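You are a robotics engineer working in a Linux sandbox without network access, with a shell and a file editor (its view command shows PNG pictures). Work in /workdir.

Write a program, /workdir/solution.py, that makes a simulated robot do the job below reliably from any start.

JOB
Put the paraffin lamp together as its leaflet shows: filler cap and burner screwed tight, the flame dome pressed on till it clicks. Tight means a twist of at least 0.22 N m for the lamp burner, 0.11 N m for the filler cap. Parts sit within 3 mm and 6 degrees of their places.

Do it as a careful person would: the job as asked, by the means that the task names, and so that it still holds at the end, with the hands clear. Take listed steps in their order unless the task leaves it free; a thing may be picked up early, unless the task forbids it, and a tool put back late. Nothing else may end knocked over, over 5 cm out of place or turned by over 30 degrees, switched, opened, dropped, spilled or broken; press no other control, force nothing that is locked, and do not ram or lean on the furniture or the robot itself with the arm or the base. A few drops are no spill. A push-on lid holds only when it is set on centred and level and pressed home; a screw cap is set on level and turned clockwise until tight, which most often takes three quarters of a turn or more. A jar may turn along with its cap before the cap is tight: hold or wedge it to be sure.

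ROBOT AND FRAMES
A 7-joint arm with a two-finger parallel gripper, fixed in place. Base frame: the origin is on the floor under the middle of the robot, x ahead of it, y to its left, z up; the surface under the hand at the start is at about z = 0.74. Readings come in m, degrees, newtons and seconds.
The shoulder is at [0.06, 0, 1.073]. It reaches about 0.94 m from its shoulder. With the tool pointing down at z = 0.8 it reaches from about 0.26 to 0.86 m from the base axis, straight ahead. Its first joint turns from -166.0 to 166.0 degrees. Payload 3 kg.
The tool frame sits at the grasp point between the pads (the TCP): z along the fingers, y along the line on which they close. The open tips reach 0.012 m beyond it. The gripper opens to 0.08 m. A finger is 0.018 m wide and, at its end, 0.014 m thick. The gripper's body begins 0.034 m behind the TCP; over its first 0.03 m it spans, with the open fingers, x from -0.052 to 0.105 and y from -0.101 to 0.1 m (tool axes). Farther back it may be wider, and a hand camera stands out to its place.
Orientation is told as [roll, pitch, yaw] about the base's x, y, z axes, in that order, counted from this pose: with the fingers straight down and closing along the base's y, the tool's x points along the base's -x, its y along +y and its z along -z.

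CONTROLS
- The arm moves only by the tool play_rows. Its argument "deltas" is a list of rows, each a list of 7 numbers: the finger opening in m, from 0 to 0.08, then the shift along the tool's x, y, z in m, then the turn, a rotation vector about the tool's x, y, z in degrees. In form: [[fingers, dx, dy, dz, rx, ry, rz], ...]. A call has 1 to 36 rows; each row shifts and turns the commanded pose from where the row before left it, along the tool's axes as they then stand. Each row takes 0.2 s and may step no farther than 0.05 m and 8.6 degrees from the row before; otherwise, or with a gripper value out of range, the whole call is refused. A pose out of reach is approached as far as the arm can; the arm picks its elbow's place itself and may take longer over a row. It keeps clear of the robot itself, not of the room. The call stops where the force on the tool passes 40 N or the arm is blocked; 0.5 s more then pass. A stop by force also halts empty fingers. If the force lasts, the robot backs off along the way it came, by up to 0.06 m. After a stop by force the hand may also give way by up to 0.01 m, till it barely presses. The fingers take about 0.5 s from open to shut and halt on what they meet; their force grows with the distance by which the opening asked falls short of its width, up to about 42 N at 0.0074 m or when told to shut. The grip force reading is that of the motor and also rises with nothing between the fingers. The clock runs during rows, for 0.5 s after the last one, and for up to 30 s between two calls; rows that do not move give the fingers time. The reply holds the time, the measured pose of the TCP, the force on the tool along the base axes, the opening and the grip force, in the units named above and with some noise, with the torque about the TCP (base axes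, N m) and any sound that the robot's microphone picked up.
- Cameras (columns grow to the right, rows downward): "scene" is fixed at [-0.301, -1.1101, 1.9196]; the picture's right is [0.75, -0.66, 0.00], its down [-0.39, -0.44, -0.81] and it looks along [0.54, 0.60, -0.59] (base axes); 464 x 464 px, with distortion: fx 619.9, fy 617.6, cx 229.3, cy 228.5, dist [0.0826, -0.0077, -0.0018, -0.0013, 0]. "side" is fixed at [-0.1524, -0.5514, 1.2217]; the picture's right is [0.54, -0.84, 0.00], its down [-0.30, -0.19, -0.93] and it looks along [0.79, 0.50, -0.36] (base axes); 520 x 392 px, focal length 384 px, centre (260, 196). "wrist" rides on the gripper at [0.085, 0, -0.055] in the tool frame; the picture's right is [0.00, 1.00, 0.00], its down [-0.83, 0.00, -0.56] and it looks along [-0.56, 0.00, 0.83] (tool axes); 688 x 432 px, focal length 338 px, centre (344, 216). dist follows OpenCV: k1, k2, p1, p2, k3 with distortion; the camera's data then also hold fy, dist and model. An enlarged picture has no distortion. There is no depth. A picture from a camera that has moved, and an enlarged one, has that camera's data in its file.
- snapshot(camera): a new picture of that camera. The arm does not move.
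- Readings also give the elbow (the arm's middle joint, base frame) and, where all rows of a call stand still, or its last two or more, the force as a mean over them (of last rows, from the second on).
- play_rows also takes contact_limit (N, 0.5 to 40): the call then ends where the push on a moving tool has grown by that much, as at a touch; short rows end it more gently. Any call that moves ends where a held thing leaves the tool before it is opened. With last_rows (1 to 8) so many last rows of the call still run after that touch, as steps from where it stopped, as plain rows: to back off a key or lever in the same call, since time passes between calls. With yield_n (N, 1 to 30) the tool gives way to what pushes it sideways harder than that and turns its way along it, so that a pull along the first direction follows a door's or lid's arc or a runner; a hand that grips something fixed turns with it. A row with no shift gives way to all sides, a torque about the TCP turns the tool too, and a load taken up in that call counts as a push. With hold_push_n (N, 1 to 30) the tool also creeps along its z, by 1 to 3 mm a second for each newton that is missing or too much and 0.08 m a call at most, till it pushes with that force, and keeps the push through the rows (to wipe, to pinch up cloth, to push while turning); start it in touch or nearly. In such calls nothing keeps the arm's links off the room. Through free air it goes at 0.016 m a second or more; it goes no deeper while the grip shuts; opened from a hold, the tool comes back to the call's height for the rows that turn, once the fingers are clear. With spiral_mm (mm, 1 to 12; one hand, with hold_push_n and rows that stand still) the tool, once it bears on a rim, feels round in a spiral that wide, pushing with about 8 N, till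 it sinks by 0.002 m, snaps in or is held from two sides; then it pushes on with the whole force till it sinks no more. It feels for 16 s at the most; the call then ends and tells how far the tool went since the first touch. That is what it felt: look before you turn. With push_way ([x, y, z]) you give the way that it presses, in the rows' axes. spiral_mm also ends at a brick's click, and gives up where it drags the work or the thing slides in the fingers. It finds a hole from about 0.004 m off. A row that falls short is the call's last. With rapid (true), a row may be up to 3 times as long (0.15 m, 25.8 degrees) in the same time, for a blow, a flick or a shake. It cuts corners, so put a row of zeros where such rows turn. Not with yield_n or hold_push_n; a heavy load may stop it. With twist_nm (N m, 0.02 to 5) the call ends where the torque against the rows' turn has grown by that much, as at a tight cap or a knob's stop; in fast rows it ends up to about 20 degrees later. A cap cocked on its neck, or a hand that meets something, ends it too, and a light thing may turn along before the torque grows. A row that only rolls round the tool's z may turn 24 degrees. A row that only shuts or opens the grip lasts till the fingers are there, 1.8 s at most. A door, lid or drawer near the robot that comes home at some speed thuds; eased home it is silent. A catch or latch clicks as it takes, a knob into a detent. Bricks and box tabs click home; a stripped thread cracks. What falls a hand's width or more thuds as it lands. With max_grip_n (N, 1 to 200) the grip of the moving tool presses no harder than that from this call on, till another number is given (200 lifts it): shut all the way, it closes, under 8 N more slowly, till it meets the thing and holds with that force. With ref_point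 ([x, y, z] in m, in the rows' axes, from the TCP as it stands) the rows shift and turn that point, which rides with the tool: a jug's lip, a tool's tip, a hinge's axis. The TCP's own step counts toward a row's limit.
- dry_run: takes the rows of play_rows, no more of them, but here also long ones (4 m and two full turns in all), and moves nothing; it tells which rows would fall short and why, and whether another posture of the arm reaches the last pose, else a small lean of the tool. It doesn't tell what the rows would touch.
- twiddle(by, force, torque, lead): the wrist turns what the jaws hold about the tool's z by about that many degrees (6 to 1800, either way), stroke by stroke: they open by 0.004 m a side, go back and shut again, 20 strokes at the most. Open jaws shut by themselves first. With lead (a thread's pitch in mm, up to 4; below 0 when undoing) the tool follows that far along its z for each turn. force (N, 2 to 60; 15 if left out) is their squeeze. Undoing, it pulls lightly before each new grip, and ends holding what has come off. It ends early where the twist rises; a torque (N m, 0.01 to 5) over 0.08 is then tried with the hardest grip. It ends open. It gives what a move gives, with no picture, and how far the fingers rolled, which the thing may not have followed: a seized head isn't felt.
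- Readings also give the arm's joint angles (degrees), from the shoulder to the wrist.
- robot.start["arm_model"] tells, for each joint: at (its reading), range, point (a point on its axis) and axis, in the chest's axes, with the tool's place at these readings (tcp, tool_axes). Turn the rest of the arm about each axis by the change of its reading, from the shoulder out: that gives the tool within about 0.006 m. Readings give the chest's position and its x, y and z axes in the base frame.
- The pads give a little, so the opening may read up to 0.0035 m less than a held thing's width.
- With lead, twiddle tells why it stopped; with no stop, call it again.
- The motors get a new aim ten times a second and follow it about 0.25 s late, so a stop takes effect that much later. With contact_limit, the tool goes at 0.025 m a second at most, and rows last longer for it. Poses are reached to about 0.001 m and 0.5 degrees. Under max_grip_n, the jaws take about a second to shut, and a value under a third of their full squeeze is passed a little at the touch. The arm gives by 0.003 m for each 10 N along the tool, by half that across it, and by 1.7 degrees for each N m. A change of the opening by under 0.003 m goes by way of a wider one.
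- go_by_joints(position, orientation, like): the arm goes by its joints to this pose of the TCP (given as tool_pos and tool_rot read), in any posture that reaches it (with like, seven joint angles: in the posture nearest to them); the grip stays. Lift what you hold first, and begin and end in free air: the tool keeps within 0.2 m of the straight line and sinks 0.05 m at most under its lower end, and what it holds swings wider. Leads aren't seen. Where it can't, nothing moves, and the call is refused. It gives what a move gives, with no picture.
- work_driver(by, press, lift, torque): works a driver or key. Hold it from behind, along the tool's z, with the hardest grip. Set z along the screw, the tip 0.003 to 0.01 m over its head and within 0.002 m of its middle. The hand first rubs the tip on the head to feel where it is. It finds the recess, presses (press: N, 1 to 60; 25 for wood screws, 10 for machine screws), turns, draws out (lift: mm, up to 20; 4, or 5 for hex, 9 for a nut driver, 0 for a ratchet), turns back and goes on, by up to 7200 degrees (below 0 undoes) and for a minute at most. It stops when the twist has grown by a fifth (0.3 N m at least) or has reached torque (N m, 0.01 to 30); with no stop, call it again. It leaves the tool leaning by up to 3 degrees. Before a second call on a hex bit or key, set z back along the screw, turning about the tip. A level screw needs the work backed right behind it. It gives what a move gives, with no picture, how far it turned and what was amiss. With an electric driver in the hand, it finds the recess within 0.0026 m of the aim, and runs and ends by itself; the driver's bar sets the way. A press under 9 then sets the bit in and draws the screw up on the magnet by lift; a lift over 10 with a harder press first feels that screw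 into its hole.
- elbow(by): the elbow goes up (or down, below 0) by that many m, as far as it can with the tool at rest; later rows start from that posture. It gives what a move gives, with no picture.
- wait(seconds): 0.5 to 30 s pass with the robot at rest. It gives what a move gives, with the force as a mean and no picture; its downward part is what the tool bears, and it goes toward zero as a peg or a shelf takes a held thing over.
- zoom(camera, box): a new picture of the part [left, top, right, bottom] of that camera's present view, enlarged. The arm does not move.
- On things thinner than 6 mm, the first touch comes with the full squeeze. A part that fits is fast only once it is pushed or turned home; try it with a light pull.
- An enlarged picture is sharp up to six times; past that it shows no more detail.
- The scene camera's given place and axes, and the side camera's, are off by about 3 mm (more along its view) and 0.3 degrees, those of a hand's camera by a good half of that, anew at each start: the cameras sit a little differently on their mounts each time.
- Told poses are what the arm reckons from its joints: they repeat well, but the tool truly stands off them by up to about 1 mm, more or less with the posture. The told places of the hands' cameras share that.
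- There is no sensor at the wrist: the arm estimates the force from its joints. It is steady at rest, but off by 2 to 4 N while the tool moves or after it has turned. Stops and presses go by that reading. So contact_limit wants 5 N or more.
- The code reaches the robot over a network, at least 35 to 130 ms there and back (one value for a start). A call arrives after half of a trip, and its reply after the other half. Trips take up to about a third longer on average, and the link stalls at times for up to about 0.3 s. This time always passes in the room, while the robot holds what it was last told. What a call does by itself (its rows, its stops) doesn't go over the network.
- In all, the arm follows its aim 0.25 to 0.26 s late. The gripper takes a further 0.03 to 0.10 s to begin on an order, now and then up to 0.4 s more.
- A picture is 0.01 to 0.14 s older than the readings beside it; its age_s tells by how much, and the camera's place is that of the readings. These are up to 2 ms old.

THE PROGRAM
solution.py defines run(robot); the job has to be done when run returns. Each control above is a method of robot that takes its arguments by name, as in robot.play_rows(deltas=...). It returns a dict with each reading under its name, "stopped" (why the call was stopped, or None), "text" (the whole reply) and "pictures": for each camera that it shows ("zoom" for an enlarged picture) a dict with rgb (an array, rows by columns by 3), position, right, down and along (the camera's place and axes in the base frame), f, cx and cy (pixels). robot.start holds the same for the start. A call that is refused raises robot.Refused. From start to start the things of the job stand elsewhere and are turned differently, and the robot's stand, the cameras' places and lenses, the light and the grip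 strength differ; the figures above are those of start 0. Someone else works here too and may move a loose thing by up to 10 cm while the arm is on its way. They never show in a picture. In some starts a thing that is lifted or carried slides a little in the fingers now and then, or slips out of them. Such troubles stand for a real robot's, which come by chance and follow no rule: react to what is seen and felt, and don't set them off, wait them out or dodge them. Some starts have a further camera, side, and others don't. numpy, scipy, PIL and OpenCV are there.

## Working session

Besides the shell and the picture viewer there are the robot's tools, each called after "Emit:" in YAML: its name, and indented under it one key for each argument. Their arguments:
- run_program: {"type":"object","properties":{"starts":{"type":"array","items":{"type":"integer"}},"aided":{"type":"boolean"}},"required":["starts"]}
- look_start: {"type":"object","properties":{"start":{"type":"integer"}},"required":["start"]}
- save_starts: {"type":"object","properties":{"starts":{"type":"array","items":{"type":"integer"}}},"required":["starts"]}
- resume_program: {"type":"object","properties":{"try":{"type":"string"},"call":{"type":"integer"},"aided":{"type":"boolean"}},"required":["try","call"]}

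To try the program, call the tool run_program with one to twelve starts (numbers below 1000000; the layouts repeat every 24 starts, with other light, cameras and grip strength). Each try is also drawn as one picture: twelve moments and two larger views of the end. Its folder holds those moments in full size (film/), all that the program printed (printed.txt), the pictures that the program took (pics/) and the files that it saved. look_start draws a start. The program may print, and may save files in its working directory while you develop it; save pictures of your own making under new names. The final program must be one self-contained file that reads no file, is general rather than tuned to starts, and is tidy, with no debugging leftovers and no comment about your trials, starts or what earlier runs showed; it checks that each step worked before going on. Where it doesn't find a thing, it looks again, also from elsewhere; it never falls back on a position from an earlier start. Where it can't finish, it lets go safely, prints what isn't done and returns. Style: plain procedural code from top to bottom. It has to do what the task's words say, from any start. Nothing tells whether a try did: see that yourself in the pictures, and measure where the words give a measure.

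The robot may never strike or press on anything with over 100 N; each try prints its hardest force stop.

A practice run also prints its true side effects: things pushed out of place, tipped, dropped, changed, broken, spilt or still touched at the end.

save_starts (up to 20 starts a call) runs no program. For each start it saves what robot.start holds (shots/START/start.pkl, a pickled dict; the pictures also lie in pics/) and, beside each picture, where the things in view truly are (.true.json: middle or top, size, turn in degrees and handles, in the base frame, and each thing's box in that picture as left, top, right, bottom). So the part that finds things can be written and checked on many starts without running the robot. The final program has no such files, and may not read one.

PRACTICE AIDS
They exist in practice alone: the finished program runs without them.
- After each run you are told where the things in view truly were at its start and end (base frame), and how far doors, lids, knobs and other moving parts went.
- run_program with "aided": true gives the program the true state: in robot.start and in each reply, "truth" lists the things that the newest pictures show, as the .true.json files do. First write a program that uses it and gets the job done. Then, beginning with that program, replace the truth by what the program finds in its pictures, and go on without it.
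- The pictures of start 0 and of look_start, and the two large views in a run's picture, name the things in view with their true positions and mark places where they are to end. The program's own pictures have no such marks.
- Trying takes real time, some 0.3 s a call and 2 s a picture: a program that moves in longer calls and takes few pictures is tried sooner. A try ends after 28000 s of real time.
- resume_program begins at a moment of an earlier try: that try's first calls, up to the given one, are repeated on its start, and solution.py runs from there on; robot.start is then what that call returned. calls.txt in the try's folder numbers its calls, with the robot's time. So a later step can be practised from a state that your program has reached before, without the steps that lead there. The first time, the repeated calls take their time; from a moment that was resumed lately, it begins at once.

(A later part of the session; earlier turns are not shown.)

```bash
cd /workdir; cat dev/p4_job.py; sed -n 1,290p dev/p5_parts.py
```

```text
# ---------------------------------------------------------------- looking

def survey():
    """Look over the table and find all that is on it, from further places if something is missing.

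    A held part is kept upright; as it hides much of the view, only the lamp is sought then."""
    held = state["held"]
    if not held:
        set_fingers(0.004)
    sought = ["tank"] if held else [name for name in (*PRISMS, *LOOKS) if name not in state["lamp"][1:]]
    pictures = []
    for swing in (0, 14, -14):
        for distance, height, angle, heading, lean in SURVEY:
            at = state["shoulder"] * [1, 1, 0] + turn(np.radians(angle + swing) * UP) @ [distance, 0, height]
            (q,), (ok,) = solve(at, tool_axes(angle + swing + heading, upright_lean() if held else lean))
            if ok and clearance(q)[0] > 0.03:
                travel(q)
                pictures.append(shoot())
                pictures[-1]["open"] = pictures[-1]["free"].copy()
                for name in ("leaflet", held) if held else ():
                    cover(pictures[-1], pictures[-1]["open"], surface(name), 4)
        missing = find_all(sought, [dict(picture, open=picture["open"].copy()) for picture in pictures]) if pictures else sought
        if not missing:
            # What lies behind and beside the things, such as a wall, is unknown and counts as solid.
            state["reach"] = np.max([state["reach"], *(place(name)[:2] for name in state["things"])], axis=0)
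            state["bounds"] = state["reach"] + 0.16
            return pictures
        state["dropped"].update(set(missing) & set(STEPS))
    raise Trouble("not found: " + ", ".join(missing))


def find_all(names, pictures):
    """Find these things one by one, blanking each in the pictures; gives those that are missing."""
    missing = []
    for name in names:
        if name in PRISMS:
            found = find_prism(name, pictures)
        elif name == "tank":
            found = find_round(state["lamp"], pictures, [(0, 0)]) and ("wick" in state["lamp"] or find_spout(pictures))
        else:
            rests = RESTS[name] if name in state["dropped"] else [IN_HOLDER] * (name == "burner")
            found = find_round([name], pictures, [(0, 0), *rests])
        if not found:
            missing.append(name)
        elif name not in ("holder", "chimney"):
            for picture in pictures:
                cover(picture, picture["open"], surface(name), 1)
    return missing


def find_spout(pictures):
    """Find the filler spout, or the cap on it, as the patch of brass on the tank's top."""
    places = place("tank") + circle(0.055, 0, 360)
    points = places[:, None] + circle(0.005, 0.073, 12)
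    brass = sum(sample(colour_map(picture, "brass") * picture["open"], project(picture, points)).mean(1) for picture in pictures)
    shift = places[brass.argmax()] - place("spout")
    displace([name for name in ("spout", "cap") if name in state["lamp"]], shift)
    return brass.max() > 0.12 * len(pictures)


def measure(names, group=(), freedom=LEVEL, reach=0.008):
    """Fit things in an enlarged picture, and move their group along; tells whether they are there."""
    points = np.vstack([surface(name) for name in names])
    low, high = points.min(0), points.max(0)
    picture = shoot((low + high) / 2, (high - low).max() / 2 + reach + 0.004)
    before, was = dict(state["things"]), place(names[0])
    agreement = slide(names, [picture], patch(reach, 0.0005))
    share = refine(names, picture, freedom)
    note("measure", names, agreement, share, (place(names[0]) - was) * 1000, off(names[0]), picture=picture, names=names)  # DEV
    if share < 0.3 or share + agreement < 0.72:
        state["things"] = before
        return False
    others = [name for name in group if name not in names]
    if others:
        displace(others, (place(names[0]) - was) * [1, 1, 0])
    return True


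def examine(name):
    """Tell from close by how a dropped part has come to rest."""
    half, (p, R) = PROFILES[name][:, 1].max() / 2, state["things"][name]
    middle, pictures = p + half * R[:, 2], []
    set_fingers(0.004)
    for lean, heading in ((15, -60), (15, 60), (35, 180)):
        if face(middle, (0, 0, 0.07 + half), lean, heading):
            pictures.append(shoot(middle, max(half, PROFILES[name][:, 0].max()) + 0.015))
    fits = []
    for rest in [(0, 0), *RESTS[name]]:
        for foot, axes in zip(*resting(name, *rest, half, 4)):
            state["things"][name] = [*middle[:2], state["table"]] + foot, axes
            fits.append((slide([name], pictures, patch(0.01, 0.0007)), state["things"][name]))
    agreement, state["things"][name] = max(fits, key=lambda fit: fit[0])
    for picture in pictures:
        refine([name], picture, SPIN)
        note("examine", name, agreement, state["things"][name][1][:, 2], off(name), picture=picture, names=[name])  # DEV
    if agreement < 0.22:
        raise Trouble(f"it is not clear how the {name} lies")


def calibrate(overview):
    """Find the hand camera's mounting error, and the tank's place with it, from views of the neck all round."""
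    neck, pictures = place("neck"), []
    top = 0.079 * UP
    for view in CHECK_VIEWS:
        if face(neck + top, *view):
            pictures.append(shoot(neck + top, 0.028))
    start, found = np.r_[neck[:2], TABLE, np.zeros(6)], np.r_[neck, state["mount"]]
    trust = np.diag(0.00015 / np.array([1, 1, 0.002, 0.002, 0.002, 0.002, 0.004, 0.004, 0.004]))
    for reach in (0.01, 0.001):
        rows, misses = [trust], [trust @ (start - found)]
        for picture in pictures:
            state["things"]["neck"] = found[:3], np.eye(3)
            slide(["neck"], [picture], patch(reach, 0.0005))
            if refine(["neck"], picture, LEVEL) > 0.35:
                ray, hand = place("neck") + top - camera(picture)[0], picture["hand"][1]
                across = np.eye(3) - np.outer(ray, ray) / (ray @ ray)
                rows.append(across @ np.hstack([np.eye(3), -hand, np.cross(ray, hand.T).T]))
                misses.append(across @ (place("neck") - found[:3]))
        step = np.linalg.lstsq(np.vstack(rows), np.concatenate(misses))[0]
        found = found + step
        state["mount"] = found[3:]
    left = [np.linalg.norm(miss - row @ step) for row, miss in zip(rows[1:], misses[1:])]
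    note("cal", np.array(left) * 1000, found[3:6] * 1000, np.degrees(found[6:]), (found[2] - TABLE) * 1000)  # DEV
    state["things"]["neck"] = state["things"]["tank"]
    if len(left) < max(5, len(pictures) - 2) or max(left) > 0.001:
        state["mount"] = np.zeros(6)
        raise Trouble("the views of the tank do not agree")
    displace(state["lamp"], found[:3] - place("tank"))
    state.update(table=found[2], calibrated=True)
    for name in STEPS:
        displace([name], (found[2] - TABLE) * UP)
        slide([name], overview, patch(0.008, 0.001))


# ---------------------------------------------------------------- carrying the parts

def seat(name, level):
    """Where the part's bottom lies on the lamp."""
    return place("spout" if name == "cap" else "neck") + STEPS[name][level] / 1000 * UP


def grip_points(name, bottom, axes):
    """Where the TCP stands when the fingers, with these axes, hold the part."""
    if name == state["held"]:
        return bottom - axes @ state["grip"][0]
    height = STEPS[name]["tips"] / 1000 - 0.012 * axes[..., 2:, 2] + 0.009 * np.abs(axes[..., 2:, 0])
    return bottom + height * UP - (0.003 * axes[..., 2] * [1, 1, 0] if name == "shade" else 0)


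def plan_grip(name, bottom, lean, rise, handled):
    """The best heading for holding a part at a place: its merit, the tool's axes and the posture above."""
    axes = np.array([tool_axes(yaw, lean) for yaw in range(0, 360, 10)])
    merit, postures = approaches(grip_points(name, bottom, axes), axes, rise, handled)
    best = merit.argmax()
    return merit[best], axes[best], postures[best]


def lift_over(name):
    return (STEPS[name]["over"] - STEPS[name]["rest"]) / 1000 + (0.02 if name in ("chimney", "shade") else 0.05)


def open_round(name, width=None):
    set_fingers((width or STEPS[name]["width"] / 1000) + (0.009 if name == "ring" else 0.016))


def rise_by(height):
    glide(tool()[0] + height * UP, step=0.01)
    follow_hand()


def draw_off():
    """Lift the open fingers over the top of whatever stands between them."""
    p, points = tool()[0], np.vstack([surface(name) for name in state["things"]])
    top = points[np.linalg.norm((points - p)[:, :2], axis=1) < 0.05, 2].max(initial=0)
    rise_by(max(0.05, top + 0.03 - p[2]))


def lower(goal, beyond=0.0):
    """Go straight down to a place, or a little beyond, until the hand bears on something; gives the height left.

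    The force reading wavers, so a stop counts as a touch only near the goal or if the hand gets no further."""
    left = np.inf
    while True:
        stopped = glide(goal - beyond * UP, step=0.002, contact_limit=7)
        follow_hand()
        before, left = left, tool()[0][2] - goal[2]
        if not stopped or left < 0.0015 or before - left < 0.0008:
            note("lower", (tool()[0] - goal) * 1000, state["reading"]["force"])  # DEV
            return left


def descend(p, R, height=0.015):
    """Bring the open fingers down round a part."""
    glide(p + height * UP, R)
    settle(p + height * UP, R)
    if lower(p) > 0.002:
        raise Trouble("the fingers met something on their way down")
    settle(p, R)


def grasp(name, width):
    """Shut the fingers on a part, which squares it to the pads, and measure how it lies in them."""
    reading = set_fingers(0.0)["width"]
    note("grip", name, reading, state["reading"]["finger_force"])  # DEV
    if abs(reading - width) > (0.004 if upright(name) else 0.007):
        raise Trouble(f"the fingers missed the {name}")
    p, R = tool()
    bottom, axis = (place(name) - p) @ R, state["things"][name][1][:, 2] @ R
    square, along = turn([0, np.arctan2(axis[0], axis[2]), 0]), -bottom @ axis
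    state.update(held=name, width=reading, grip=((bottom + along * (axis - square[:, 2])) * [1, 0, 1], square))
    state["first_fit"] = None if upright(name) else (1, 0)
    check_grip()


def rise_to_see(name):
    return PROFILES[name][:, 1].max() - STEPS[name]["tips"] / 1000 + 0.045


def plan_pick(name, for_lamp=True):
    """The best grip on a standing part, at a lean that also suits the lamp: merit, tool axes and posture above."""
    open_round(name)
    handled = [name, *(state["lamp"] if name in state["lamp"] else ["holder"] if name == "burner" else [])]
    options = []
    for lean in (62, 70) if name == "shade" else (0, 15, 25, 35, 45, 55, -15):
        here, R, posture = plan_grip(name, place(name), lean, rise_to_see(name), handled)
        there = plan_grip(name, seat(name, "rest"), lean, lift_over(name), state["lamp"] + [name])[0] if for_lamp else 2
        options.append((min(here, there) - abs(lean) / 120, R, posture))
        if min(here, there) > 1.25:
            break
    note("pick", name, [round(o[0], 2) for o in options])  # DEV
    return max(options, key=lambda option: option[0])


def pick(name, for_lamp=True):
    """Take a part from the table or the lamp and lift it."""
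    if name in state["dropped"] and name not in state["lamp"]:
        stand_up(name)
    merit, R, posture = with_room(plan_pick, name, 0.3) if for_lamp else plan_pick(name, False)
    if np.isinf(merit):
        raise Trouble(f"the hand can't get at the {name}")
    rise = rise_to_see(name)
    travel(posture)
    for _ in range(2):
        planned = grip_points(name, place(name), R)
        settle(planned + rise * UP, R)
        if not measure([name]):
            raise Trouble(f"the {name} is not where it was seen")
        p = grip_points(name, place(name), R)
        if np.linalg.norm(p - planned) < 0.004:
            break
    descend(p, R, rise - 0.04)
    grasp(name, STEPS[name]["width"] / 1000)
    if name in state["lamp"]:
        state["lamp"].remove(name)
        rise_by(lift_over(name))
    else:
        rise_by(0.05)


def check_grip():
    """Measure how the held part lies in the fingers, also after it has slid or swung there.

    The first fit, with the part still standing, tells how clearly it shows and how far too low a fit puts it."""
    follow_hand()
    name, (p, R) = state["held"], tool()
    start, points = state["things"][name], surface(name)
    picture = shoot(points.mean(0), np.ptp(points, axis=0).max() / 2 + 0.012)
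    guesses = [(drop, 0, patch(0.002, 0.0003)) for drop in np.arange(0, 0.025, 0.002)]
    guesses += [(0.006, swing, patch(0.012, 0.0005, R.T[::2])) for swing in sorted(range(-32, 33, 4), key=abs)]
    fits = []
    for drop, swing, shifts in guesses:
        about = turn(np.radians(swing) * R[:, 1])
        state["things"][name] = p + about @ (start[0] - p) - drop * UP, about @ start[1]
        slide([name], [picture], shifts)
        freedom = [[*size * axis, 0, 0, 0] for size, axis in zip((0.002, 0.0005, 0.002), R.T)]
        freedom += [[*np.cross(size * axis, place(name) - p), *size * axis] for size, axis in zip((0.005, 0.04), R.T)]
        fits.append((refine([name], picture, np.array(freedom)) - 0.05 * bool(fits), state["things"][name]))
        state["first_fit"] = state["first_fit"] or (fits[0][0], np.clip(start[0][2] - place(name)[2], -0.0015, 0.0015))
        if fits[0][0] > 0.85 * state["first_fit"][0]:
            break
    share, (at, axes) = max(fits, key=lambda fit: fit[0])
    state["things"][name] = at, axes  # DEV
    note("inhand", name, share, len(fits), (at - start[0]) @ R * 1000, np.degrees(axes[:, 2] @ R - start[1][:, 2] @ R), picture=picture, names=[name])  # DEV
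    if share > 0.5:
        state["grip"] = (at + state["first_fit"][1] * UP - p) @ R, R.T @ axes
    follow_hand()


def height_over(bottom):
    """How high the held part stands over a place, by a new look at it."""
    check_grip()
    return place(state["held"])[2] - bottom[2]


def carry(bottom, rise, handled, tilt=0):
    """Bring the held part over a place, upright or at this tilt; gives the tool's axes."""
    name = state["held"]
    for _ in range(3):
        offset, axes = state["grip"]
        merit, R, posture = plan_grip(name, bottom, upright_lean() - tilt, rise, handled)
        if np.isinf(merit):
            raise Trouble(f"the hand can't bring the {name} to its place")
        travel(posture)
        settle(bottom + rise * UP - R @ offset, R)
        check_grip()
        if np.linalg.norm(state["grip"][1][:, 2] - axes[:, 2]) < 0.02 and np.linalg.norm(state["grip"][0] - offset) < 0.004:
            break
    return R


def let_go():
    """Release the held part where it stands and draw the fingers off it."""
    name, state["held"] = state["held"], None
    open_round(name, state["width"] + 0.001)
    draw_off()


def free_spots(name):
    """A few well separated spots of the table, among the other things, that leave the most room."""
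    others = [other for other in state["things"] if other != name]
    known = np.array([place(other)[:2] for other in others])
    spots = np.array([(x, y, state["table"]) for x in line(known[:, 0].min(), known[:, 0].max(), 0.02)
                      for y in line(known[:, 1].min(), known[:, 1].max(), 0.02) if 0.42 < np.hypot(x, y) < 0.75])
    room = gap_to(others, spots[:, None] + np.outer([0.02, 0.1], UP), 0.16).min(1)
    room -= 0.03 * np.linalg.norm(spots - place(name), axis=1)
    chosen = []
    for spot in spots[np.argsort(-room)]:
        if len(chosen) < 4 and all(np.linalg.norm(spot - other) > 0.08 for other in chosen):
            chosen.append(spot)
    return chosen


def put_down():
    """Set the held part on a free spot of the table: so nearly upright that it will stand, or else on its side."""
    name, lean = state["held"], upright_lean()
    steady = np.degrees(np.arctan(1.2 * PROFILES[name][1, 0] / PROFILES[name][:, 1].max()))
    flat = min((tilt for _, tilt in RESTS[name] if tilt), default=0)
    spots = free_spots(name)
    plans = [(spot + dip(name, np.cos(np.radians(tilt))) * UP, np.copysign(tilt, lean))
             for tilt in (*np.arange(0, min(steady, 45), 5), *np.arange(flat, flat + 31, 5)) for spot in spots]
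    bottom, tilt = next((plan for plan in plans if plan_grip(name, plan[0], lean - plan[1], 0.04, ())[0] > 0), plans[0])
    note("put down", name, bottom, lean, tilt)  # DEV
    R = carry(bottom, 0.04, (), tilt)
    p = grip_points(name, bottom, R)
    glide(p + 0.012 * UP, R)
    if lower(p, 0.006) > 0.002 and height_over(bottom) > 0.008:
        raise Trouble(f"the {name} does not go down to the table")
    if not tilt:
        state["things"][name] = bottom, np.eye(3)
    let_go()


def fallen_grips(name, side):
    """Grips at one place on a fallen part: merit, width, opening, TCP, tool axes and the posture above.

    The hand leans towards the part's top. Where there is no room, the pads close askew and swing the part round."""
    bottom, R = state["things"][name]
    middle, heading = bottom + side[0] / 1000 * R[:, 2], np.degrees(np.arctan2(R[1, 2], R[0, 2]))
    axes = np.array([tool_axes(heading + yaw, lean) for yaw in range(0, 360, 15) for lean in range(-25, 56, 10)] * 2)
    points = middle - np.repeat([0, 0.006], len(axes) // 2)[:, None] * axes[:, :, 2]
    points[:, 2] = np.maximum(points[:, 2], state["table"] + 0.003 - 0.012 * axes[:, 2, 2] + 0.009 * np.abs(axes[:, 2, 0]))
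    axis = R[:, 2] @ axes
    skew, lean = np.abs(axis[:, 1]), np.degrees(np.arctan2(axis[:, 0], -axis[:, 2]))
    cost = (np.abs(lean - 15) / 60 if side == SIDES[name][0] else 1.5) + 1.5 * skew + 40 * np.linalg.norm(points - middle, axis=1)
    openings = np.round((side[1] + 18 * skew) / np.sqrt(1.0001 - skew ** 2) + 16) / 1000
    grips, was = [], state["opening"]
    for opening in np.unique(openings[skew < np.sin(np.radians(side[2] + 1))]):
        state["opening"], these = opening, np.flatnonzero(openings == opening)
        for k, merit, posture in zip(these, *approaches(points[these], axes[these], 0.1, [name])):
            grips.append((merit - cost[k], side[1] / 1000, float(opening), points[k], axes[k], posture))
    state["opening"] = was
    return grips


def plan_fallen(name):
    return max((grip for side in SIDES[name] for grip in fallen_grips(name, side)), key=lambda grip: grip[0])


def stand_up(name):
    """Stand a dropped part upright on the table. One that lies awkwardly is first laid down in a better way."""
    for _ in range(5):
        examine(name)
        if upright(name):
            state["dropped"].remove(name)
            return
        merit, width, opening, p, R, posture = with_room(plan_fallen, name, -5)
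        note("fallen", name, merit, width, opening, posture, R[:, 2], state["things"][name][1][:, 2] @ R)  # DEV
        if np.isinf(merit):
            raise Trouble(f"the hand can't get at the fallen {name}")
        travel(posture)
        set_fingers(opening)
        descend(p, R, 0.03)
        grasp(name, width)
        rise_by(0.1)
        put_down()
        survey()
    raise Trouble(f"the {name} does not stay upright")


def merit_without(others, plan, name):
    things = state["things"]
    state["things"] = {key: pose for key, pose in things.items() if key not in others}
    merit = plan(name)[0]
    state["things"] = things
    return merit


def with_room(plan, name, good):
    """Make a plan for a part. While its merit is not good and loose parts are to blame, set the worst one aside."""
    while (best := plan(name))[0] < good:
        loose = [other for other in STEPS if other not in (name, *state["lamp"], *state["aside"])]
        if merit_without(loose, plan, name) <= best[0] + 0.25:
            break
        loose.sort(key=lambda other: np.linalg.norm(place(other) - place(name)))
        state["aside"].append(max(loose, key=lambda other: merit_without([other], plan, name)))
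        pick(state["aside"][-1], for_lamp=False)
        put_down()
    return best


def set_on(name):
    """Carry the held part to the lamp, lower it onto its place, let go and see that it sits there."""
```

```bash
cd /workdir; sed -n 290,620p dev/p5_parts.py; cat dev/dev_only.py
```

```text
    """Carry the held part to the lamp, lower it onto its place, let go and see that it sits there."""
    step = STEPS[name]
    R = carry(seat(name, "rest"), lift_over(name), state["lamp"])
    if not measure(step["guide"], state["lamp"]):
        survey()
        R = carry(seat(name, "rest"), lift_over(name), state["lamp"])
        if not measure(step["guide"], state["lamp"]):
            raise Trouble("the lamp is not where it was seen")
    p = grip_points(name, seat(name, "rest"), R)
    entry = p + ((step["over"] - step["rest"]) / 1000 + 0.003) * UP
    glide(entry, R)
    settle(entry, R)
    if entry[2] - p[2] > 0.02 and lower(p + 0.018 * UP) < 0.002:
        settle(tool()[0] * UP + p * [1, 1, 0], R)
    if lower(p, 0.005) > 0.002 and height_over(seat(name, "rest")) > 0.002:
        call("play_rows", deltas=[[0] * 7] * 5, hold_push_n=8, spiral_mm=3, push_way=(-UP @ R).tolist())
        note("spiral", state["reading"]["stopped"], (tool()[0] - p) * 1000)  # DEV
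        rise_by(0.002)
        lower(tool()[0] * [1, 1, 0] + p[2] * UP, 0.005)
        if height_over(seat(name, "rest")) > 0.002:
            rise_by(entry[2] - p[2] + 0.01)
            raise Trouble(f"the {name} does not go down to its place")
    note("set", name, (place(name) - seat(name, "rest")) * 1000, off(name))  # DEV
    let_go()
    if not sits(name):
        raise Trouble(f"the {name} is not on the lamp")


def sits(name):
    """Look whether a part is on the lamp; one that sits off its place is taken off again."""
    state["things"][name] = seat(name, "rest"), np.eye(3)
    if not measure([name]):
        del state["things"][name]
        return False
    state["lamp"].append(name)
    miss = np.linalg.norm(place(name) - seat(name, "rest"))
    note("placed", name, (place(name) - seat(name, "rest")) * 1000, yaw_on_tank(name))  # DEV
    if miss > 0.003:
        pick(name)
        raise Trouble(f"the {name} sat {1000 * miss:.1f} mm off its place")
    return True


# ---------------------------------------------------------------- making the parts fast

def roll(degrees, pace, **options):
    """Turn the hand about its axis, clockwise; tells why it stopped, if it did."""
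    count = int(max(1, np.ceil(abs(degrees) / pace)))
    return call("play_rows", deltas=[[state["opening"], 0, 0, 0, 0, 0, degrees / count]] * count, **options)["stopped"]


def rolled(posture, degrees):
    """A posture with the hand rolled on, and the tool's axes there."""
    posture = posture + degrees * np.eye(7)[6]
    return posture, chain(posture)[3][0]


def free_roll(name):
    """The widest free roll of the hand round a part on the lamp, and the posture above the part at its start."""
    open_round(name)
    merit, R, posture = plan_grip(name, place(name), 0, 0.04, state["lamp"])
    rolls = np.arange(-195, 66, 5)
    postures = np.tile(solve(grip_points(name, seat(name, "home"), R), R, posture)[0], (len(rolls), 1))
    postures[:, 6] = rolls
    free = np.isfinite(merit) & (clearance(postures, state["lamp"]) > 0.012)
    widest = max(np.split(rolls, np.flatnonzero(~free)), key=len)[1:]
    if not len(widest):
        return 0, posture
    span = min(np.ptp(widest), 240)
    return span, rolled(posture, widest.mean() - span / 2 - posture[6])[0]


def plan_strokes(name):
    span, posture = with_room(free_roll, name, 180)
    note("strokes", name, span)  # DEV
    if span < 60:
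        raise Trouble(f"the hand has no room to turn the {name}")
    return posture, span


def follow_thread(name, degrees):
    """Keep track of a part's height on its thread."""
    height = np.clip(place(name)[2] - LEAD * degrees / 360, seat(name, "home")[2], seat(name, "rest")[2])
    displace([name], (height - place(name)[2]) * UP)


def thread_left(name):
    """How many degrees a part has still to go down its thread."""
    return 360 * (place(name)[2] - seat(name, "home")[2]) / LEAD


def stroke(name, degrees, **options):
    """Turn a part with the full grip, while pressing the tank to the table; the pads slip where it is tight."""
    set_fingers(0.0)
    call("play_rows", deltas=[[0, 0, 0, 0.002, 0, 0, 0]])
    stopped = roll(degrees, 4, **options)
    note("firm", state["reading"]["wrist_torque"], state["reading"]["force"], state["reading"]["finger_force"], stopped)  # DEV
    call("play_rows", deltas=[[0, 0, 0, -0.002, 0, 0, 0]])
    open_round(name)
    follow_thread(name, degrees)
    return stopped


def reach_round(name, posture, R):
    """Set the open fingers round a part on the lamp, after a look at where it stands."""
    travel(posture)
    if not measure([name], state["lamp"]):
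        raise Trouble(f"the {name} is not where it was seen")
    descend(grip_points(name, place(name), R), R)


def unscrew(name, degrees):
    posture, span = plan_strokes(name)
    count = int(np.ceil(degrees / span))
    posture, R = rolled(posture, degrees / count)
    for _ in range(count):
        reach_round(name, posture, R)
        stroke(name, -degrees / count)
        rise_by(0.04)


def screw(name):
    """Turn a part down its whole thread, until the twist has risen well past what counts as tight.

    If the run down ends without that rise, the twist is tried in short strokes; two in a row must meet it."""
    posture, span = plan_strokes(name)
    posture, R = rolled(posture, 0)
    reach_round(name, posture, R)
    twist, stops, turned = STEPS[name]["twist"], 0, 0
    while stops < 2 and turned < 1600:
        if thread_left(name) > 1:
            by = float(min(span, thread_left(name) + 70))
            reply = call("twiddle", by=by, force=15, torque=1.4 * twist, lead=1000 * LEAD)
            stopped, by = reply["stopped"], reply["fingers rolled"]
            follow_thread(name, by)
            stops += "twist" in str(stopped) and thread_left(name) < 180
            note("twiddle", turned + by, (tool()[0] - grip_points(name, place(name), R)) * 1000, reply["force"], reply["strokes"], stopped)  # DEV
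        else:
            stopped, by = stroke(name, 48, twist_nm=twist + 0.09), 48
        stops, turned = stops + 1 if stopped else 0, turned + by
        roll(posture[6] - joints()[6], 24)
        settle(grip_points(name, place(name), R), R)
    if stops < 2 or thread_left(name) >= 180:
        rise_by(0.05)
        unscrew(name, min(turned, 1080) + 180)
        pick(name)
        raise Trouble(f"the {name} did not run down its thread")
    stroke(name, 36)
    rise_by(0.05)
    follow_thread(name, 180)
    if not measure([name], state["lamp"]):
        raise Trouble(f"the {name} does not show at the foot of its thread")
    note("yaw", name, yaw_on_tank(name))  # DEV


def wick_offset():
    """How far the wick tube stands off the burner's axis, from one picture of both."""
    picture = shoot(place("burner") + 0.025 * UP, 0.034)
    for name in ("burner", "wick"):
        slide([name], [picture], patch(0.003, 0.00025))
    shares = [refine([name], picture, LEVEL) for name in ("burner", "wick")]
    offset = (place("wick") - place("burner")) * [1, 1, 0]
    note("offset", offset * 1000, np.array(shares), picture=picture, names=["burner", "wick"])  # DEV
    if min(shares) < 0.4:
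        raise Trouble("the wick tube does not show in the burner")
    return offset


def nudge_wick(offset):
    """Push the loose wick tube back by its offset with one pad; the fingers step more finely than the arm."""
    way = offset / np.linalg.norm(offset)
    posture, span = plan_strokes("burner")
    along = way @ rolled(posture, 0)[1]
    posture, R = rolled(posture, min(span, np.degrees(np.arctan2(-along[0], along[1])) % 180))
    travel(posture)
    set_fingers(0.034)
    measure(["wick"], reach=0.003)
    descend(place("wick") - 0.003 * way + 0.086 * UP, R, 0.008)
    measure(["wick"], reach=0.002)
    goal = place("wick") - offset
    opening = 2 * ((place("wick") - tool()[0]) @ way + 0.0115)
    for _ in range(20):
        left = (place("wick") - goal) @ way
        note("nudge", opening * 1000, left * 1000, (place("wick") - goal) * 1000)  # DEV
        if left < 0.00015 or opening < 0.019:
            break
        opening -= 2 * left
        set_fingers(opening)
        set_fingers(0.034)
        measure(["wick"], reach=0.002)
    rise_by(0.03)


def centre_wick(within):
    """The tight burner clamps the wick tube, and the dome only holds if the tube stands in the middle."""
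    for _ in range(5):
        offset = wick_offset()
        if np.linalg.norm(offset) < within:
            return
        unscrew("burner", 100)
        nudge_wick(offset)
        screw("burner")
    raise Trouble("the wick tube does not stay in the middle of the burner")


def dome_holds():
    """The dome snaps as it goes home, and pops if it comes loose again."""
    return state["sounds"].rfind("snap") > state["sounds"].rfind("pop")


def press_dome():
    """Press the dome home with the shut fingertips; if it will not stay, take it off and see to the wick tube."""
    for force in (14, 22):
        if dome_holds():
            return
        set_fingers(0.004)
        top = place("dome") * [1, 1, 0] + (seat("dome", "home")[2] + PROFILES["dome"][:, 1].max() + 0.012) * UP
        axes = np.array([tool_axes(yaw) for yaw in range(0, 360, 10)])
        merit, postures = approaches(np.tile(top, (len(axes), 1)), axes, 0.02, state["lamp"])
        if np.isinf(merit.max()):
            raise Trouble("the hand can't get at the dome to press it")
        travel(postures[merit.argmax()])
        settle(top + 0.012 * UP, axes[merit.argmax()])
        lower(top)
        call("play_rows", deltas=[[0.004, 0, 0, 0, 0, 0, 0]] * 12, hold_push_n=force)
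        note("pressed", (tool()[0] - top) * 1000, state["reading"]["force"], state["sounds"])  # DEV
        rise_by(0.04)
        call("wait", seconds=2)
    if not dome_holds():
        pick("dome", for_lamp=False)
        put_down()
        travel(plan_strokes("burner")[0])
        centre_wick(0.0003)
        raise Trouble("the dome did not stay on")


# ---------------------------------------------------------------- the job

def fit_part(name):
    if name not in state["lamp"]:
        pick(name)
        set_on(name)
    elif "twist" in STEPS[name] and thread_left(name) < 180:
        unscrew(name, 100)
    if "twist" in STEPS[name]:
        screw(name)
    if name == "burner":
        centre_wick(0.00045)
    if name == "dome":
        press_dome()


def back_off():
    """Free and lift the hand. A part that it still holds is put down; one lost over the lamp may have landed right."""
    try:
        follow_hand()
    except Trouble as trouble:
        print(trouble)
    lost, state["lost"] = state["lost"], None
    if state["held"]:
        rise_by(0.04)
        put_down()
        return
    if state["opening"] == 0:
        set_fingers(min(state["reading"]["width"] + 0.012, 0.08))
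    draw_off()
    if lost and np.linalg.norm((place(lost) - seat(lost, "rest"))[:2]) < 0.02:
        open_round(lost)
        sits(lost)


def with_retries(name):
    """Fit a part; after a trouble, look over the table afresh and go on from how things stand."""
    for attempt in range(6):
        try:
            if attempt:
                back_off()
            if not state["calibrated"]:
                calibrate(survey())
            elif attempt:
                survey()
            fit_part(name)
            return True
        except Trouble as trouble:
            note("TROUBLE", trouble)  # DEV
            print(f"{name}: {trouble}")
    return False


def withdraw():
    """Put down what is still held and take the hand away from the things."""
    try:
        back_off()
        travel(solve(state["shoulder"] + [0.33, 0, 0.1], DOWN)[0][0])
    except Trouble as trouble:
        print(trouble)
        if state["held"]:
            lower(tool()[0] * [1, 1, 0] + state["table"] * UP)
            let_go()


def run(robot):
    start = robot.start
    model = {key: np.array(value, float) for key, value in start["arm_model"].items()}
    chest = np.array(start["chest position"])
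    state.update(robot=robot, reading=start, model=model, chest=chest, shoulder=chest + model["point"][0], opening=0.08,
                 table=TABLE, mount=np.zeros(6), calibrated=False, things={}, lamp=["tank", "neck", "spout"], aside=[],
                 held=None, lost=None, dropped=set(), sounds="", reach=np.zeros(2), bounds=np.full(2, np.inf))
    state["first view"] = start["pictures"]["wrist"], tool()
    begin()  # DEV
    set_fingers(0.004, max_grip_n=GRIP)
    to_do = list(STEPS)
    while to_do and with_retries(to_do[0]):
        to_do.pop(0)
    withdraw()
    if "dome" not in to_do and not dome_holds():
        to_do.insert(0, "dome (it has come loose)")
    if "crack" in state["sounds"]:
        to_do.insert(0, "a thread (it has cracked)")
    print("Not done: " + ", ".join(to_do) if to_do else "The lamp is put together.")


import pickle, time
TRUTH = {}
LONG = {'tank': 'lamp tank', 'neck': 'lamp tank', 'shade': 'lamp shade', 'ring': 'shade ring', 'burner': 'lamp burner', 'dome': 'flame dome', 'wick': 'wick tube', 'cap': 'filler cap', 'chimney': 'lamp chimney', 'leaflet': 'lamp leaflet', 'holder': 'wooden wick holder'}
LOG = open('log.txt', 'w')
COUNT = [0, 0]
_call = call
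def call(name, **a):
    r = _call(name, **a)
    COUNT[0] += 1
    for t in r.get('truth') or []: TRUTH[t['name']] = t
    if r.get('stopped') and name != 'twiddle' and 'as much as was asked' not in r['stopped']: note('STOP', name, r['stopped'][:110])
    if r.get('heard'): note('HEARD', r['heard'], name)
    return r
def begin():
    for t in state['robot'].start.get('truth') or []: TRUTH[t['name']] = t
def off(name):
    t = TRUTH.get(LONG.get(name))
    return '' if t is None else 'err%s' % ((place(name)[:2] + state['things'][name][1][:2, 2] * t['size'][2] / 2 - t['centre'][:2]) * 1000).round(1)
def yaw_on_tank(name):
    if LONG[name] not in TRUTH: return ''
    return (TRUTH[LONG[name]]['yaw'] - TRUTH['lamp tank']['yaw']) % 360, TRUTH['lamp tank']['yaw']
def fmt(x):
    if isinstance(x, (float, np.floating)): return '%.3g' % x
    if isinstance(x, np.ndarray): return '[' + ' '.join('%.3g' % v if abs(v) < 100 else '%.0f' % v for v in np.round(x.astype(float).ravel(), 3 if np.abs(x).max() < 1.3 else 1)) + ']'
    if isinstance(x, (list, tuple)): return '(' + ' '.join(fmt(v) for v in x) + ')'
    return str(x)
def note(*a, picture=None, names=None):
    tag = ''
    if picture is not None:
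        COUNT[1] += 1
        tag = ' fit%02d' % COUNT[1]
        im = picture['rgb'][:, :, ::-1].copy()
        pts = outline(names, picture)[0]
        if len(pts):
            for u in project(picture, pts): cv2.circle(im, (int(u[0] * 8), int(u[1] * 8)), 6, (255, 0, 255), -1, cv2.LINE_AA, 3)
        cv2.putText(im, tag + ' ' + a[0] + ' ' + ','.join(names), (5, 20), 0, .6, (255, 255, 255), 1)
        cv2.imwrite('fit%02d.jpg' % COUNT[1], im)
        pickle.dump(({k: v for k, v in picture.items() if k not in ('smooth', 'grain', 'tones', 'free', 'open')}, state['reading']['width'], dict(state['things']), state['mount'], a[0], names, state.get('grip'), dict(TRUTH)), open('fit%02d.pkl' % COUNT[1], 'wb'))
    LOG.write('%d t%.0f ' % (COUNT[0], state['reading'].get('clock', 0)) + ' '.join(fmt(x) for x in a) + tag + '\n'); LOG.flush()
def tri(names, h=0.15):
    "triangulate z of pieces on the lamp from four sides"
    q0 = joints(); rows = {n: [] for n in names}; keep = dict(state['things'])
    for yaw in (0, 90, 180, 270):
        R = tool_axes(bearing(place('neck')) + yaw - 20)
        (q,), (ok,) = solve(place('neck') + h * UP, R)
        if not ok or clearance(q, state['lamp'])[0] < .01: continue
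        travel(q); pic = shoot(place('neck') + .09 * UP, .036 if 'spout' not in names and 'cap' not in names else .07); out = []
        for n in names:
            slide([n], [pic], patch(.002, .00025)); s = refine([n], pic, LEVEL); pts = outline([n], pic)[0]
            if s < .4: continue
            c = place(n) * [1, 1, 0] + pts[:, 2].mean() * UP; ray = c - camera(pic)[0]
            rows[n].append((place(n)[:2], ray[:2] / ray[2])); out.append((n, (place(n) - keep[n][0])[:2] * 1000, s))
        note('view', yaw, out, picture=pic, names=names); state['things'] = dict(keep)
    for n, r in rows.items():
        if len(r) < 2: continue
        A = np.vstack([np.c_[np.eye(2), -t] for _, t in r]); b = np.concatenate([p for p, _ in r]); x = np.linalg.lstsq(A, b)[0]
        note('TRI', n, (x[:2] - keep['neck'][0][:2]) * 1000, 'dz', (x[2] + keep[n][0][2] - keep['neck'][0][2]) * 1000, (b - A @ x) * 1000)
    travel(q0)
```

```bash
cd /workdir; cat dev/p2_vision.py
```

```text
# ---------------------------------------------------------------- pictures

def camera(picture):
    """Place and axes (right, down, along) of the hand camera, with its mounting error taken out."""
    hand = picture["hand"][1]
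    axes = np.column_stack([picture["right"], picture["down"], picture["along"]])
    return picture["position"] + hand @ state["mount"][:3], turn(hand @ state["mount"][3:]) @ axes


def project(picture, points):
    eye, axes = camera(picture)
    local = (points - eye) @ axes
    return picture["f"] * local[..., :2] / np.maximum(local[..., 2:], 1e-3) + [picture["cx"] - 0.5, picture["cy"] - 0.5]


def sample(image, pixels):
    return cv2.remap(image, pixels.astype("f"), None, cv2.INTER_LINEAR)


def cover(picture, mask, points, margin):
    """Blank the part of a mask that the hull of these points covers."""
    eye, axes = camera(picture)
    points = points[(points - eye) @ axes[:, 2] > 0.02]
    if len(points) > 2:
        hull = cv2.convexHull(np.round(project(picture, points)).astype(np.int32))
        cv2.fillConvexPoly(mask, hull, 0)
        cv2.polylines(mask, [hull], True, 0, 2 * margin + 1)


def prepare(picture, hand, opening):
    """Add to a picture what the searches need: its edges, and where the fingers leave the view free."""
    picture = dict(picture, hand=hand)
    picture["smooth"] = cv2.GaussianBlur(picture["rgb"].astype("f"), (0, 0), 0.9)
    gx, gy = (cv2.Sobel(picture["smooth"], -1, *order) / 8 for order in ((1, 0), (0, 1)))
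    strength = (gx * gx + gy * gy).sum(2, keepdims=True) + 12
    picture["grain"] = np.dstack([(gx * gx - gy * gy).sum(2), 2 * (gx * gy).sum(2)]) / strength
    picture["free"] = np.ones(picture["rgb"].shape[:2], "f")
    for side in (-1, 1):
        for piece in (((0.014, 0.0115), (0.016, -0.008)), ((0.017, -0.006), (0.033, -0.035))):
            corners = [(x, side * (opening / 2 + y), z) for width, z in piece for y in (0, width) for x in (-0.01, 0.01)]
            cover(picture, picture["free"], hand[0] + corners @ hand[1].T, 3)
    return picture


def shoot(centre=None, radius=None):
    """A picture of the hand camera; given a ball in space, enlarged round it."""
    if centre is None:
        picture = call("snapshot", camera="wrist")["pictures"]["wrist"]
    else:
        view = wide_view(*tool())
        size = np.array(view["rgb"].shape[1::-1])
        seen = project(view, centre + radius * np.vstack([np.eye(3), -np.eye(3)])).clip(0, size)
        half = size * np.clip(0.6 * (np.ptp(seen, axis=0) / size).max(), 0.1, 0.5)
        middle = np.clip((seen.min(0) + seen.max(0)) / 2, half, size - half)
        box = np.concatenate([middle - half, middle + half]).astype(int).tolist()
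        picture = call("zoom", camera="wrist", box=box)["pictures"]["zoom"]
    return prepare(picture, tool(), state["reading"]["width"])


def wide_view(p, R):
    """The hand camera's data for a tool pose."""
    first, (p0, R0) = state["first view"]
    view = dict(first, hand=(p, R), position=p + R @ R0.T @ (first["position"] - p0))
    view.update({axis: R @ R0.T @ first[axis] for axis in ("right", "down", "along")})
    return view


# ---------------------------------------------------------------- finding things by their colours

def tones(picture):
    """Redness, blueness and brightness of each pixel, against those of the grey table."""
    red, green, blue = cv2.split(np.log(cv2.GaussianBlur(picture["smooth"], (0, 0), 0.7) + 6))
    tone = np.dstack([red - green, blue - green, green])
    grey = (np.abs(tone[..., :2] - [0, -0.06]).max(2) < 0.12) & (picture["free"] > 0)
    return cv2.split(tone - np.median(tone[grey] if grey.any() else tone[0], axis=0))


def colour_map(picture, colour):
    if "tones" not in picture:
        picture["tones"] = tones(picture)
    red, blue, bright = picture["tones"]
    if colour == "green":
        found = ((red < -0.25) & (bright < -0.2)).astype(np.uint8)
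        for border in cv2.findContours(found, cv2.RETR_EXTERNAL, cv2.CHAIN_APPROX_SIMPLE)[0]:
            cv2.fillConvexPoly(found, cv2.convexHull(border), 1)
    elif colour == "white":
        found = (np.abs(red - 0.05) < 0.05) & (blue > -0.16) & (bright + 8 * red > 0.4)
    elif colour == "glass":
        found = (np.abs(red + 0.06) < 0.035) & (np.abs(blue + 0.06) < 0.06)
    elif colour == "wood":
        found = (np.abs(red - 0.25) < 0.1) & (np.abs(blue + 1.5 * red) < 0.13)
    elif colour == "copper":
        found = (red > 0.4) & (red + 0.33 * blue > 0.22)
    elif colour == "brass":
        found = (red > 0.02) & (blue < -0.12 - 1.6 * red)
    else:
        shine = cv2.morphologyEx(bright + 4 * np.clip(red, -0.05, 0.05), cv2.MORPH_CLOSE, np.ones((21, 21)))
        return np.clip(2 * shine, 0, 1)
    return found.astype("f")


def sweep(pictures, colour, patterns, cell):
    """Slide patterns of weighted points (x, y, height, weight) over the table.

    Gives, for each pattern and grid place, how well the points show that colour in all pictures."""
    grid = np.stack(np.meshgrid(np.arange(0.15, 1.2, cell), np.arange(-0.72, 0.66, cell), [state["table"]]), -1)[:, :, 0]
    maps = [np.dstack([colour_map(picture, colour) * picture["open"], picture["open"]]) for picture in pictures]
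    scores = np.zeros((len(patterns), *grid.shape[:2]), "f")
    for height in np.unique(patterns[0][:, 2]):
        total = sum(sample(image, project(picture, grid + height * UP)) for image, picture in zip(maps, pictures))
        layer = total[..., 0] / (total[..., 1] + 0.7)
        for score, pattern in zip(scores, patterns):
            points = pattern[np.isclose(pattern[:, 2], height)]
            cells = np.round(points[:, :2] / cell).astype(int)
            reach = np.abs(cells).max()
            kernel = np.zeros((2 * reach + 1, 2 * reach + 1), "f")
            np.add.at(kernel, (cells[:, 1] + reach, cells[:, 0] + reach), points[:, 3])
            score += cv2.filter2D(layer, -1, kernel, borderType=cv2.BORDER_CONSTANT)
    return grid, scores


def circle(radius, height, count=72):
    angle = np.linspace(0, 2 * np.pi, count, endpoint=False)
    return np.column_stack([radius * np.cos(angle), radius * np.sin(angle), np.full(count, height)])


def weighted(inside, outside):
    return np.vstack([np.c_[inside, np.full(len(inside), 1 / len(inside))],
                      np.c_[outside, np.full(len(outside), -1 / len(outside))]])


def find_prism(name, pictures):
    """Find the leaflet by its white face, or the holder by its wooden top round the burner."""
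    half = PRISMS[name][0]
    if name == "leaflet":
        rows = [(-0.097 + 0.536 * z, z) for z in (0.01, 0.06, 0.13, 0.2, 0.255)]
        inside = [(x, y, z) for y, z in rows for x in np.linspace(0.008 - half, half - 0.008, 15)]
        inside += [(x, y, z) for y, z in rows for x in (0.008 - half, half - 0.008)] * 6
        outside = [(x, y, z) for y, z in rows for x in (-0.01 - half, half + 0.01)] * 3
        outside += [(x, rows[0][0] - 0.02, rows[0][1]) for x in np.linspace(-half, half, 25)]
        colour, yaws = "paper", np.arange(-170, -9, 2)
    else:
        inside = [(x, y, 0.055) for x in np.linspace(-0.08, 0.08, 33) for y in np.linspace(-0.03, 0.03, 13)
                  if np.hypot(x - 0.04, y) > 0.035]
        outside = [(x, y, 0.055) for x in np.linspace(-0.09, 0.09, 25) for y in (-0.045, 0.045)]
        outside += [(x, y, 0.055) for x in (-0.095, 0.095) for y in np.linspace(-0.035, 0.035, 15)]
        colour, yaws = "wood", np.arange(0, 360, 3)
    turns = turn(np.outer(np.radians(yaws), UP))
    grid, scores = sweep(pictures, colour, [weighted(inside @ R.T, outside @ R.T) for R in turns], 0.004)
    best = np.unravel_index(scores.argmax(), scores.shape)
    note("prism", name, grid[best[1:]], yaws[best[0]], scores[best])  # DEV
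    if scores[best] > 0.25:
        state["things"][name] = grid[best[1:]], turns[best[0]]
    return scores[best] > 0.25


def dip(name, upness):
    """How far a part reaches below the middle of its bottom, given the cosine of its tilt."""
    r, z = PROFILES[name].T
    return (np.multiply.outer(np.sqrt(np.abs(1 - upness ** 2)), r) - np.multiply.outer(upness, z)).max(-1)


def resting(name, support, tilt, pivot, pace):
    """Offsets of the bottom and axes of a part that rests in this way, turned about a pivot on its axis."""
    yaws = np.arange(0, 360 if tilt % 180 else 1, pace)
    turns = Rotation.from_euler("xz", [(tilt, yaw) for yaw in yaws], degrees=True).as_matrix()
    return (support / 1000 + dip(name, turns[0, 2, 2])) * UP - pivot * turns[:, :, 2] * [1, 1, 0], turns


def propose(name, pictures, support, tilt):
    """Poses of a thing, resting in this way, that its colour speaks for, each with its score."""
    colour, bands = LOOKS[name]
    lying = tilt % 180 > 0
    count = 2 if lying else 72
    inside = [circle(r, z, count) for z, inner, outer in bands for r in np.linspace(inner, outer, 8)[1:]]
    outside = [circle(r, z, count) for z, _, outer in bands if outer > 0.6 * bands[0][2] for r in (outer + 7, outer + 12)]
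    inside, outside = np.vstack(inside) / 1000, np.vstack(outside) / 1000
    feet, turns = resting(name, support, tilt, inside[:, 2].mean(), 5)
    patterns = [weighted(inside @ R.T + foot, outside @ R.T + foot).round(5) for R, foot in zip(turns, feet)]
    grid, scores = sweep(pictures, colour, patterns, 0.002)
    places = []
    if name in state["things"] and not tilt:
        places.append(np.unravel_index(np.linalg.norm(grid - place(name), axis=2).argmin(), grid.shape[:2]))
    left = scores.max(0)
    for _ in range(2 if lying else 4):
        places.append(np.unravel_index(left.argmax(), left.shape))
        left[np.linalg.norm(grid - grid[places[-1]], axis=2) < 0.03] = 0
    return [(grid[at] + foot, R, score[at]) for at in places for R, foot, score in zip(turns, feet, scores)
            if score[at] >= 0.5 * scores[:, *at].max() or not lying]


def find_round(names, pictures, rests):
    """Find a round thing, with what is mounted on it: its colour proposes poses and its edges decide."""
    before, proposals = state["things"], []
    for p, R, colours in [pose for rest in rests for pose in propose(names[0], pictures, *rest)]:
        offsets = [before[name][0] - before[names[0]][0] if name in before else 0 for name in names]
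        state["things"] = before | {name: (p + offset, R) for name, offset in zip(names, offsets)}
        proposals.append((slide(names, pictures, patch(0.012, 0.0015)), colours, state["things"]))
    edges, colours, state["things"] = max(proposals, key=lambda proposal: proposal[0] + 0.5 * proposal[1])
    note("found", names[0], edges, colours, off(names[0]), len(proposals), state["things"][names[0]][1][:, 2])  # DEV
    found = edges > 0.22 and edges + colours > 0.65 or "ring" in names[1:] and edges > 0.33
    if not found:
        state["things"] = before
    return found


def place(name):
    return state["things"][name][0]


def upright(name):
    return state["things"][name][1][2, 2] > 0.9


def surface(name, step=0.006):
    """Points all over a thing, where it stands."""
    if name in PRISMS:
        half, section = PRISMS[name]
        border = [point for a, b in zip(section, section[1:] + section[:1]) for point in line(a, b, step)]
        points = np.array([(x, y, z) for x in line(-half, half, step) for y, z in border])
    else:
        profile = PROFILES[name]
        border = [point for a, b in zip(profile, profile[1:]) for point in line(a, b, step)]
        points = np.vstack([circle(r, z, int(6.3 * r / step) + 1) for r, z in border])
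    p, R = state["things"][name]
    return p + points @ R.T


def line(a, b, step):
    return np.linspace(a, b, int(np.linalg.norm(np.subtract(a, b)) / step) + 2)


# ---------------------------------------------------------------- measuring things by their edges

def hides(profile, points, eye):
    """Which of the points a body of revolution hides from the eye (all in the body's frame)."""
    a, b = profile[:-1], profile[1:]
    way = (eye - points) / np.linalg.norm(eye - points, axis=1, keepdims=True)
    rise = np.where(np.abs(b[:, 1] - a[:, 1]) < 1e-6, 1e-6, b[:, 1] - a[:, 1])
    slope = (b[:, 0] - a[:, 0]) / rise
    r0, r1 = a[:, 0] + slope * (points[:, 2:] - a[:, 1]), slope * way[:, 2:]
    A = (way[:, :2] ** 2).sum(1, keepdims=True) - r1 ** 2
    B = (way[:, :2] * points[:, :2]).sum(1, keepdims=True) - r0 * r1
    D = B * B - A * ((points[:, :2] ** 2).sum(1, keepdims=True) - r0 ** 2)
    t = (-B + np.multiply.outer([-1, 1], np.sqrt(np.abs(D)))) / A
    share = (points[:, 2:] + t * way[:, 2:] - a[:, 1]) / rise
    return ((D > 0) & (t > 0.0006) & (share >= 0) & (share <= 1)).any((0, 2))


def contour(profile, eye, step):
    """Points and directions of the rims and flanks that a body of revolution shows to the eye."""
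    sides = np.diff(profile, axis=0)
    normals = sides[:, ::-1] * [1, -1] / np.linalg.norm(sides, axis=1, keepdims=True)
    away, heading = np.hypot(*eye[:2]), np.arctan2(eye[1], eye[0])
    points, ways = [], []
    for k, (r, z) in enumerate(profile):
        if r > 0:
            rim = circle(r, z, max(12, int(2 * np.pi * r / step)))
            before, after = normals[max(k - 1, 0)], normals[min(k, len(sides) - 1)]
            faces = [n[0] * (rim[:, :2] @ eye[:2] / r - r) + n[1] * (eye[2] - z) > 0 for n in (before, after)]
            convex = before[0] * after[1] > before[1] * after[0]
            sharp = before @ after < 0.85 or k in (0, len(sides))
            rim = rim[(faces[0] != faces[1]) & convex | faces[0] & faces[1] & sharp]
            points.append(rim)
            ways.append(np.cross(UP, rim))
    for (r, z), side, normal in zip(profile, sides, normals):
        grazing = (normal[0] * r + normal[1] * (z - eye[2])) / (normal[0] * away + 1e-9)
        count = round(np.linalg.norm(side) * away / np.linalg.norm(eye) / step)
        if normal[0] > 0.05 and abs(grazing) < 1 and count:
            for angle in heading + np.arccos(grazing) * np.array([-1, 1]):
                plane = np.array([[np.cos(angle), np.sin(angle), 0], UP])
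                points.append(([r, z] + np.outer((np.arange(count) + 0.5) / count, side)) @ plane)
                ways.append(np.tile(side @ plane, (count, 1)))
    return np.vstack(points), np.vstack(ways)


def outline(names, picture):
    """Points on the edges of these things that a picture should show, and the pixel normals there."""
    eye = camera(picture)[0]
    points, ways = [], []
    for name in names:
        p, R = state["things"][name]
        for piece in PIECES.get(name, [name]):
            step = 4 * np.linalg.norm(eye - p - PROFILES[piece][:, 1].mean() * UP) / picture["f"]
            local, way = contour(PROFILES[piece], (eye - p) @ R, step)
            points.append(p + local @ R.T)
            ways.append(way @ R.T)
    points, ways = np.vstack(points), np.vstack(ways)
    pixels = project(picture, points)
    along = project(picture, points + 1e-4 * ways / np.linalg.norm(ways, axis=1, keepdims=True)) - pixels
    seen = ((pixels > 3) & (pixels < np.array(picture["rgb"].shape[1::-1]) - 4)).all(1)
    seen &= (sample(picture["free"], pixels[None])[0] > 0.9) | ((points - picture["hand"][0]) @ picture["hand"][1][:, 0] > 0.012)
    for name, (p, R) in state["things"].items():
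        if name in PROFILES:
            for piece in PIECES.get(name, [name]):
                seen[seen] = ~hides(PROFILES[piece], (points[seen] - p) @ R, (eye - p) @ R)
    along = along[seen] / np.linalg.norm(along[seen], axis=1, keepdims=True)
    return points[seen], along[:, ::-1] * [-1, 1]


def patch(reach, step, axes=np.eye(3)[:2]):
    """Shifts on a square grid in the plane of two axes."""
    ticks = np.arange(-round(reach / step), round(reach / step) + 1) * step
    return np.stack(np.meshgrid(ticks, ticks), -1).reshape(-1, 2) @ axes


def displace(names, shift, tilt=np.zeros(3)):
    pivot = place(names[0])
    for name in names:
        p, R = state["things"][name]
        state["things"][name] = pivot + shift + turn(tilt) @ (p - pivot), turn(tilt) @ R


def slide(names, pictures, shifts):
    """Move things by the shift that lays their outline best on the pictures' edges; gives that agreement."""
    total, count = np.zeros(len(shifts)), 40
    for picture in pictures:
        points, normals = outline(names, picture)
        if len(points):
            grain = sample(picture["grain"], project(picture, points + shifts[:, None]))
            total += grain[..., 0] @ (normals[:, 0] ** 2 - normals[:, 1] ** 2) + grain[..., 1] @ (2 * normals.prod(1))
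            count += len(points)
    displace(names, shifts[total.argmax()])
    return total.max() / count


def nearest_edges(picture, pixels, normals, reach):
    """How far along each normal the nearest edge lies, in pixels, and how strong it is."""
    ticks = np.arange(-reach - 1, reach + 1.01, 0.5)
    line = pixels[:, None] + ticks[:, None] * normals[:, None]
    colours = sum(sample(picture["smooth"], line + k * normals[:, None, ::-1] * [-1, 1]) for k in (-1.5, 0, 1.5)) / 3
    slope = np.linalg.norm(colours[:, 2:] - colours[:, :-2], axis=2)
    peaks = (slope[:, 1:-1] >= slope[:, :-2]) & (slope[:, 1:-1] > slope[:, 2:])
    merit = peaks * np.minimum(slope[:, 1:-1], 25) * np.exp(-(ticks[2:-2] / reach) ** 2)
    rows, best = np.arange(len(pixels)), merit.argmax(1)
    a, b, c = (slope[rows, best + k] for k in range(3))
    return ticks[best + 2] + 0.25 * (a - c) / np.minimum(a - 2 * b + c, -1e-6), b * (merit.max(1) > 0)


def refine(names, picture, freedom):
    """Fit things to a picture's edges; gives the share of their outline that is confirmed.

    Each row of `freedom` is a likely move: a shift and a tilt."""
    moved = np.zeros(len(freedom))
    for window in (0.0015, 0.001, 0.0008, 0.0006, 0.0005, 0.0005):
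        points, normals = outline(names, picture)
        if len(points) < 10:
            return 0
        pixels = project(picture, points)
        scale = picture["f"] / np.linalg.norm(points.mean(0) - camera(picture)[0])
        reach = max(2, round(window * scale))
        gap, strength = nearest_edges(picture, pixels, normals, reach)
        pull = np.column_stack([((project(picture, points + 1e-5 * e) - pixels) * normals).sum(1) / 1e-5 for e in np.eye(3)])
        J = np.hstack([pull, np.cross(points - place(names[0]), pull)]) @ freedom.T
        weight = np.clip(strength / 8, 0, 1) ** 2 / (1 + (gap / (0.4 * reach)) ** 2) / (0.0005 * scale) ** 2
        step = np.linalg.solve(np.eye(len(freedom)) + J.T @ (J * weight[:, None]), J.T @ (weight * gap) - moved)
        moved += step
        displace(names, *np.split(step @ freedom, 2))
    return ((strength > 3) & (np.abs(gap) < max(1, 0.0003 * scale))).sum() / (len(points) + 20)
```

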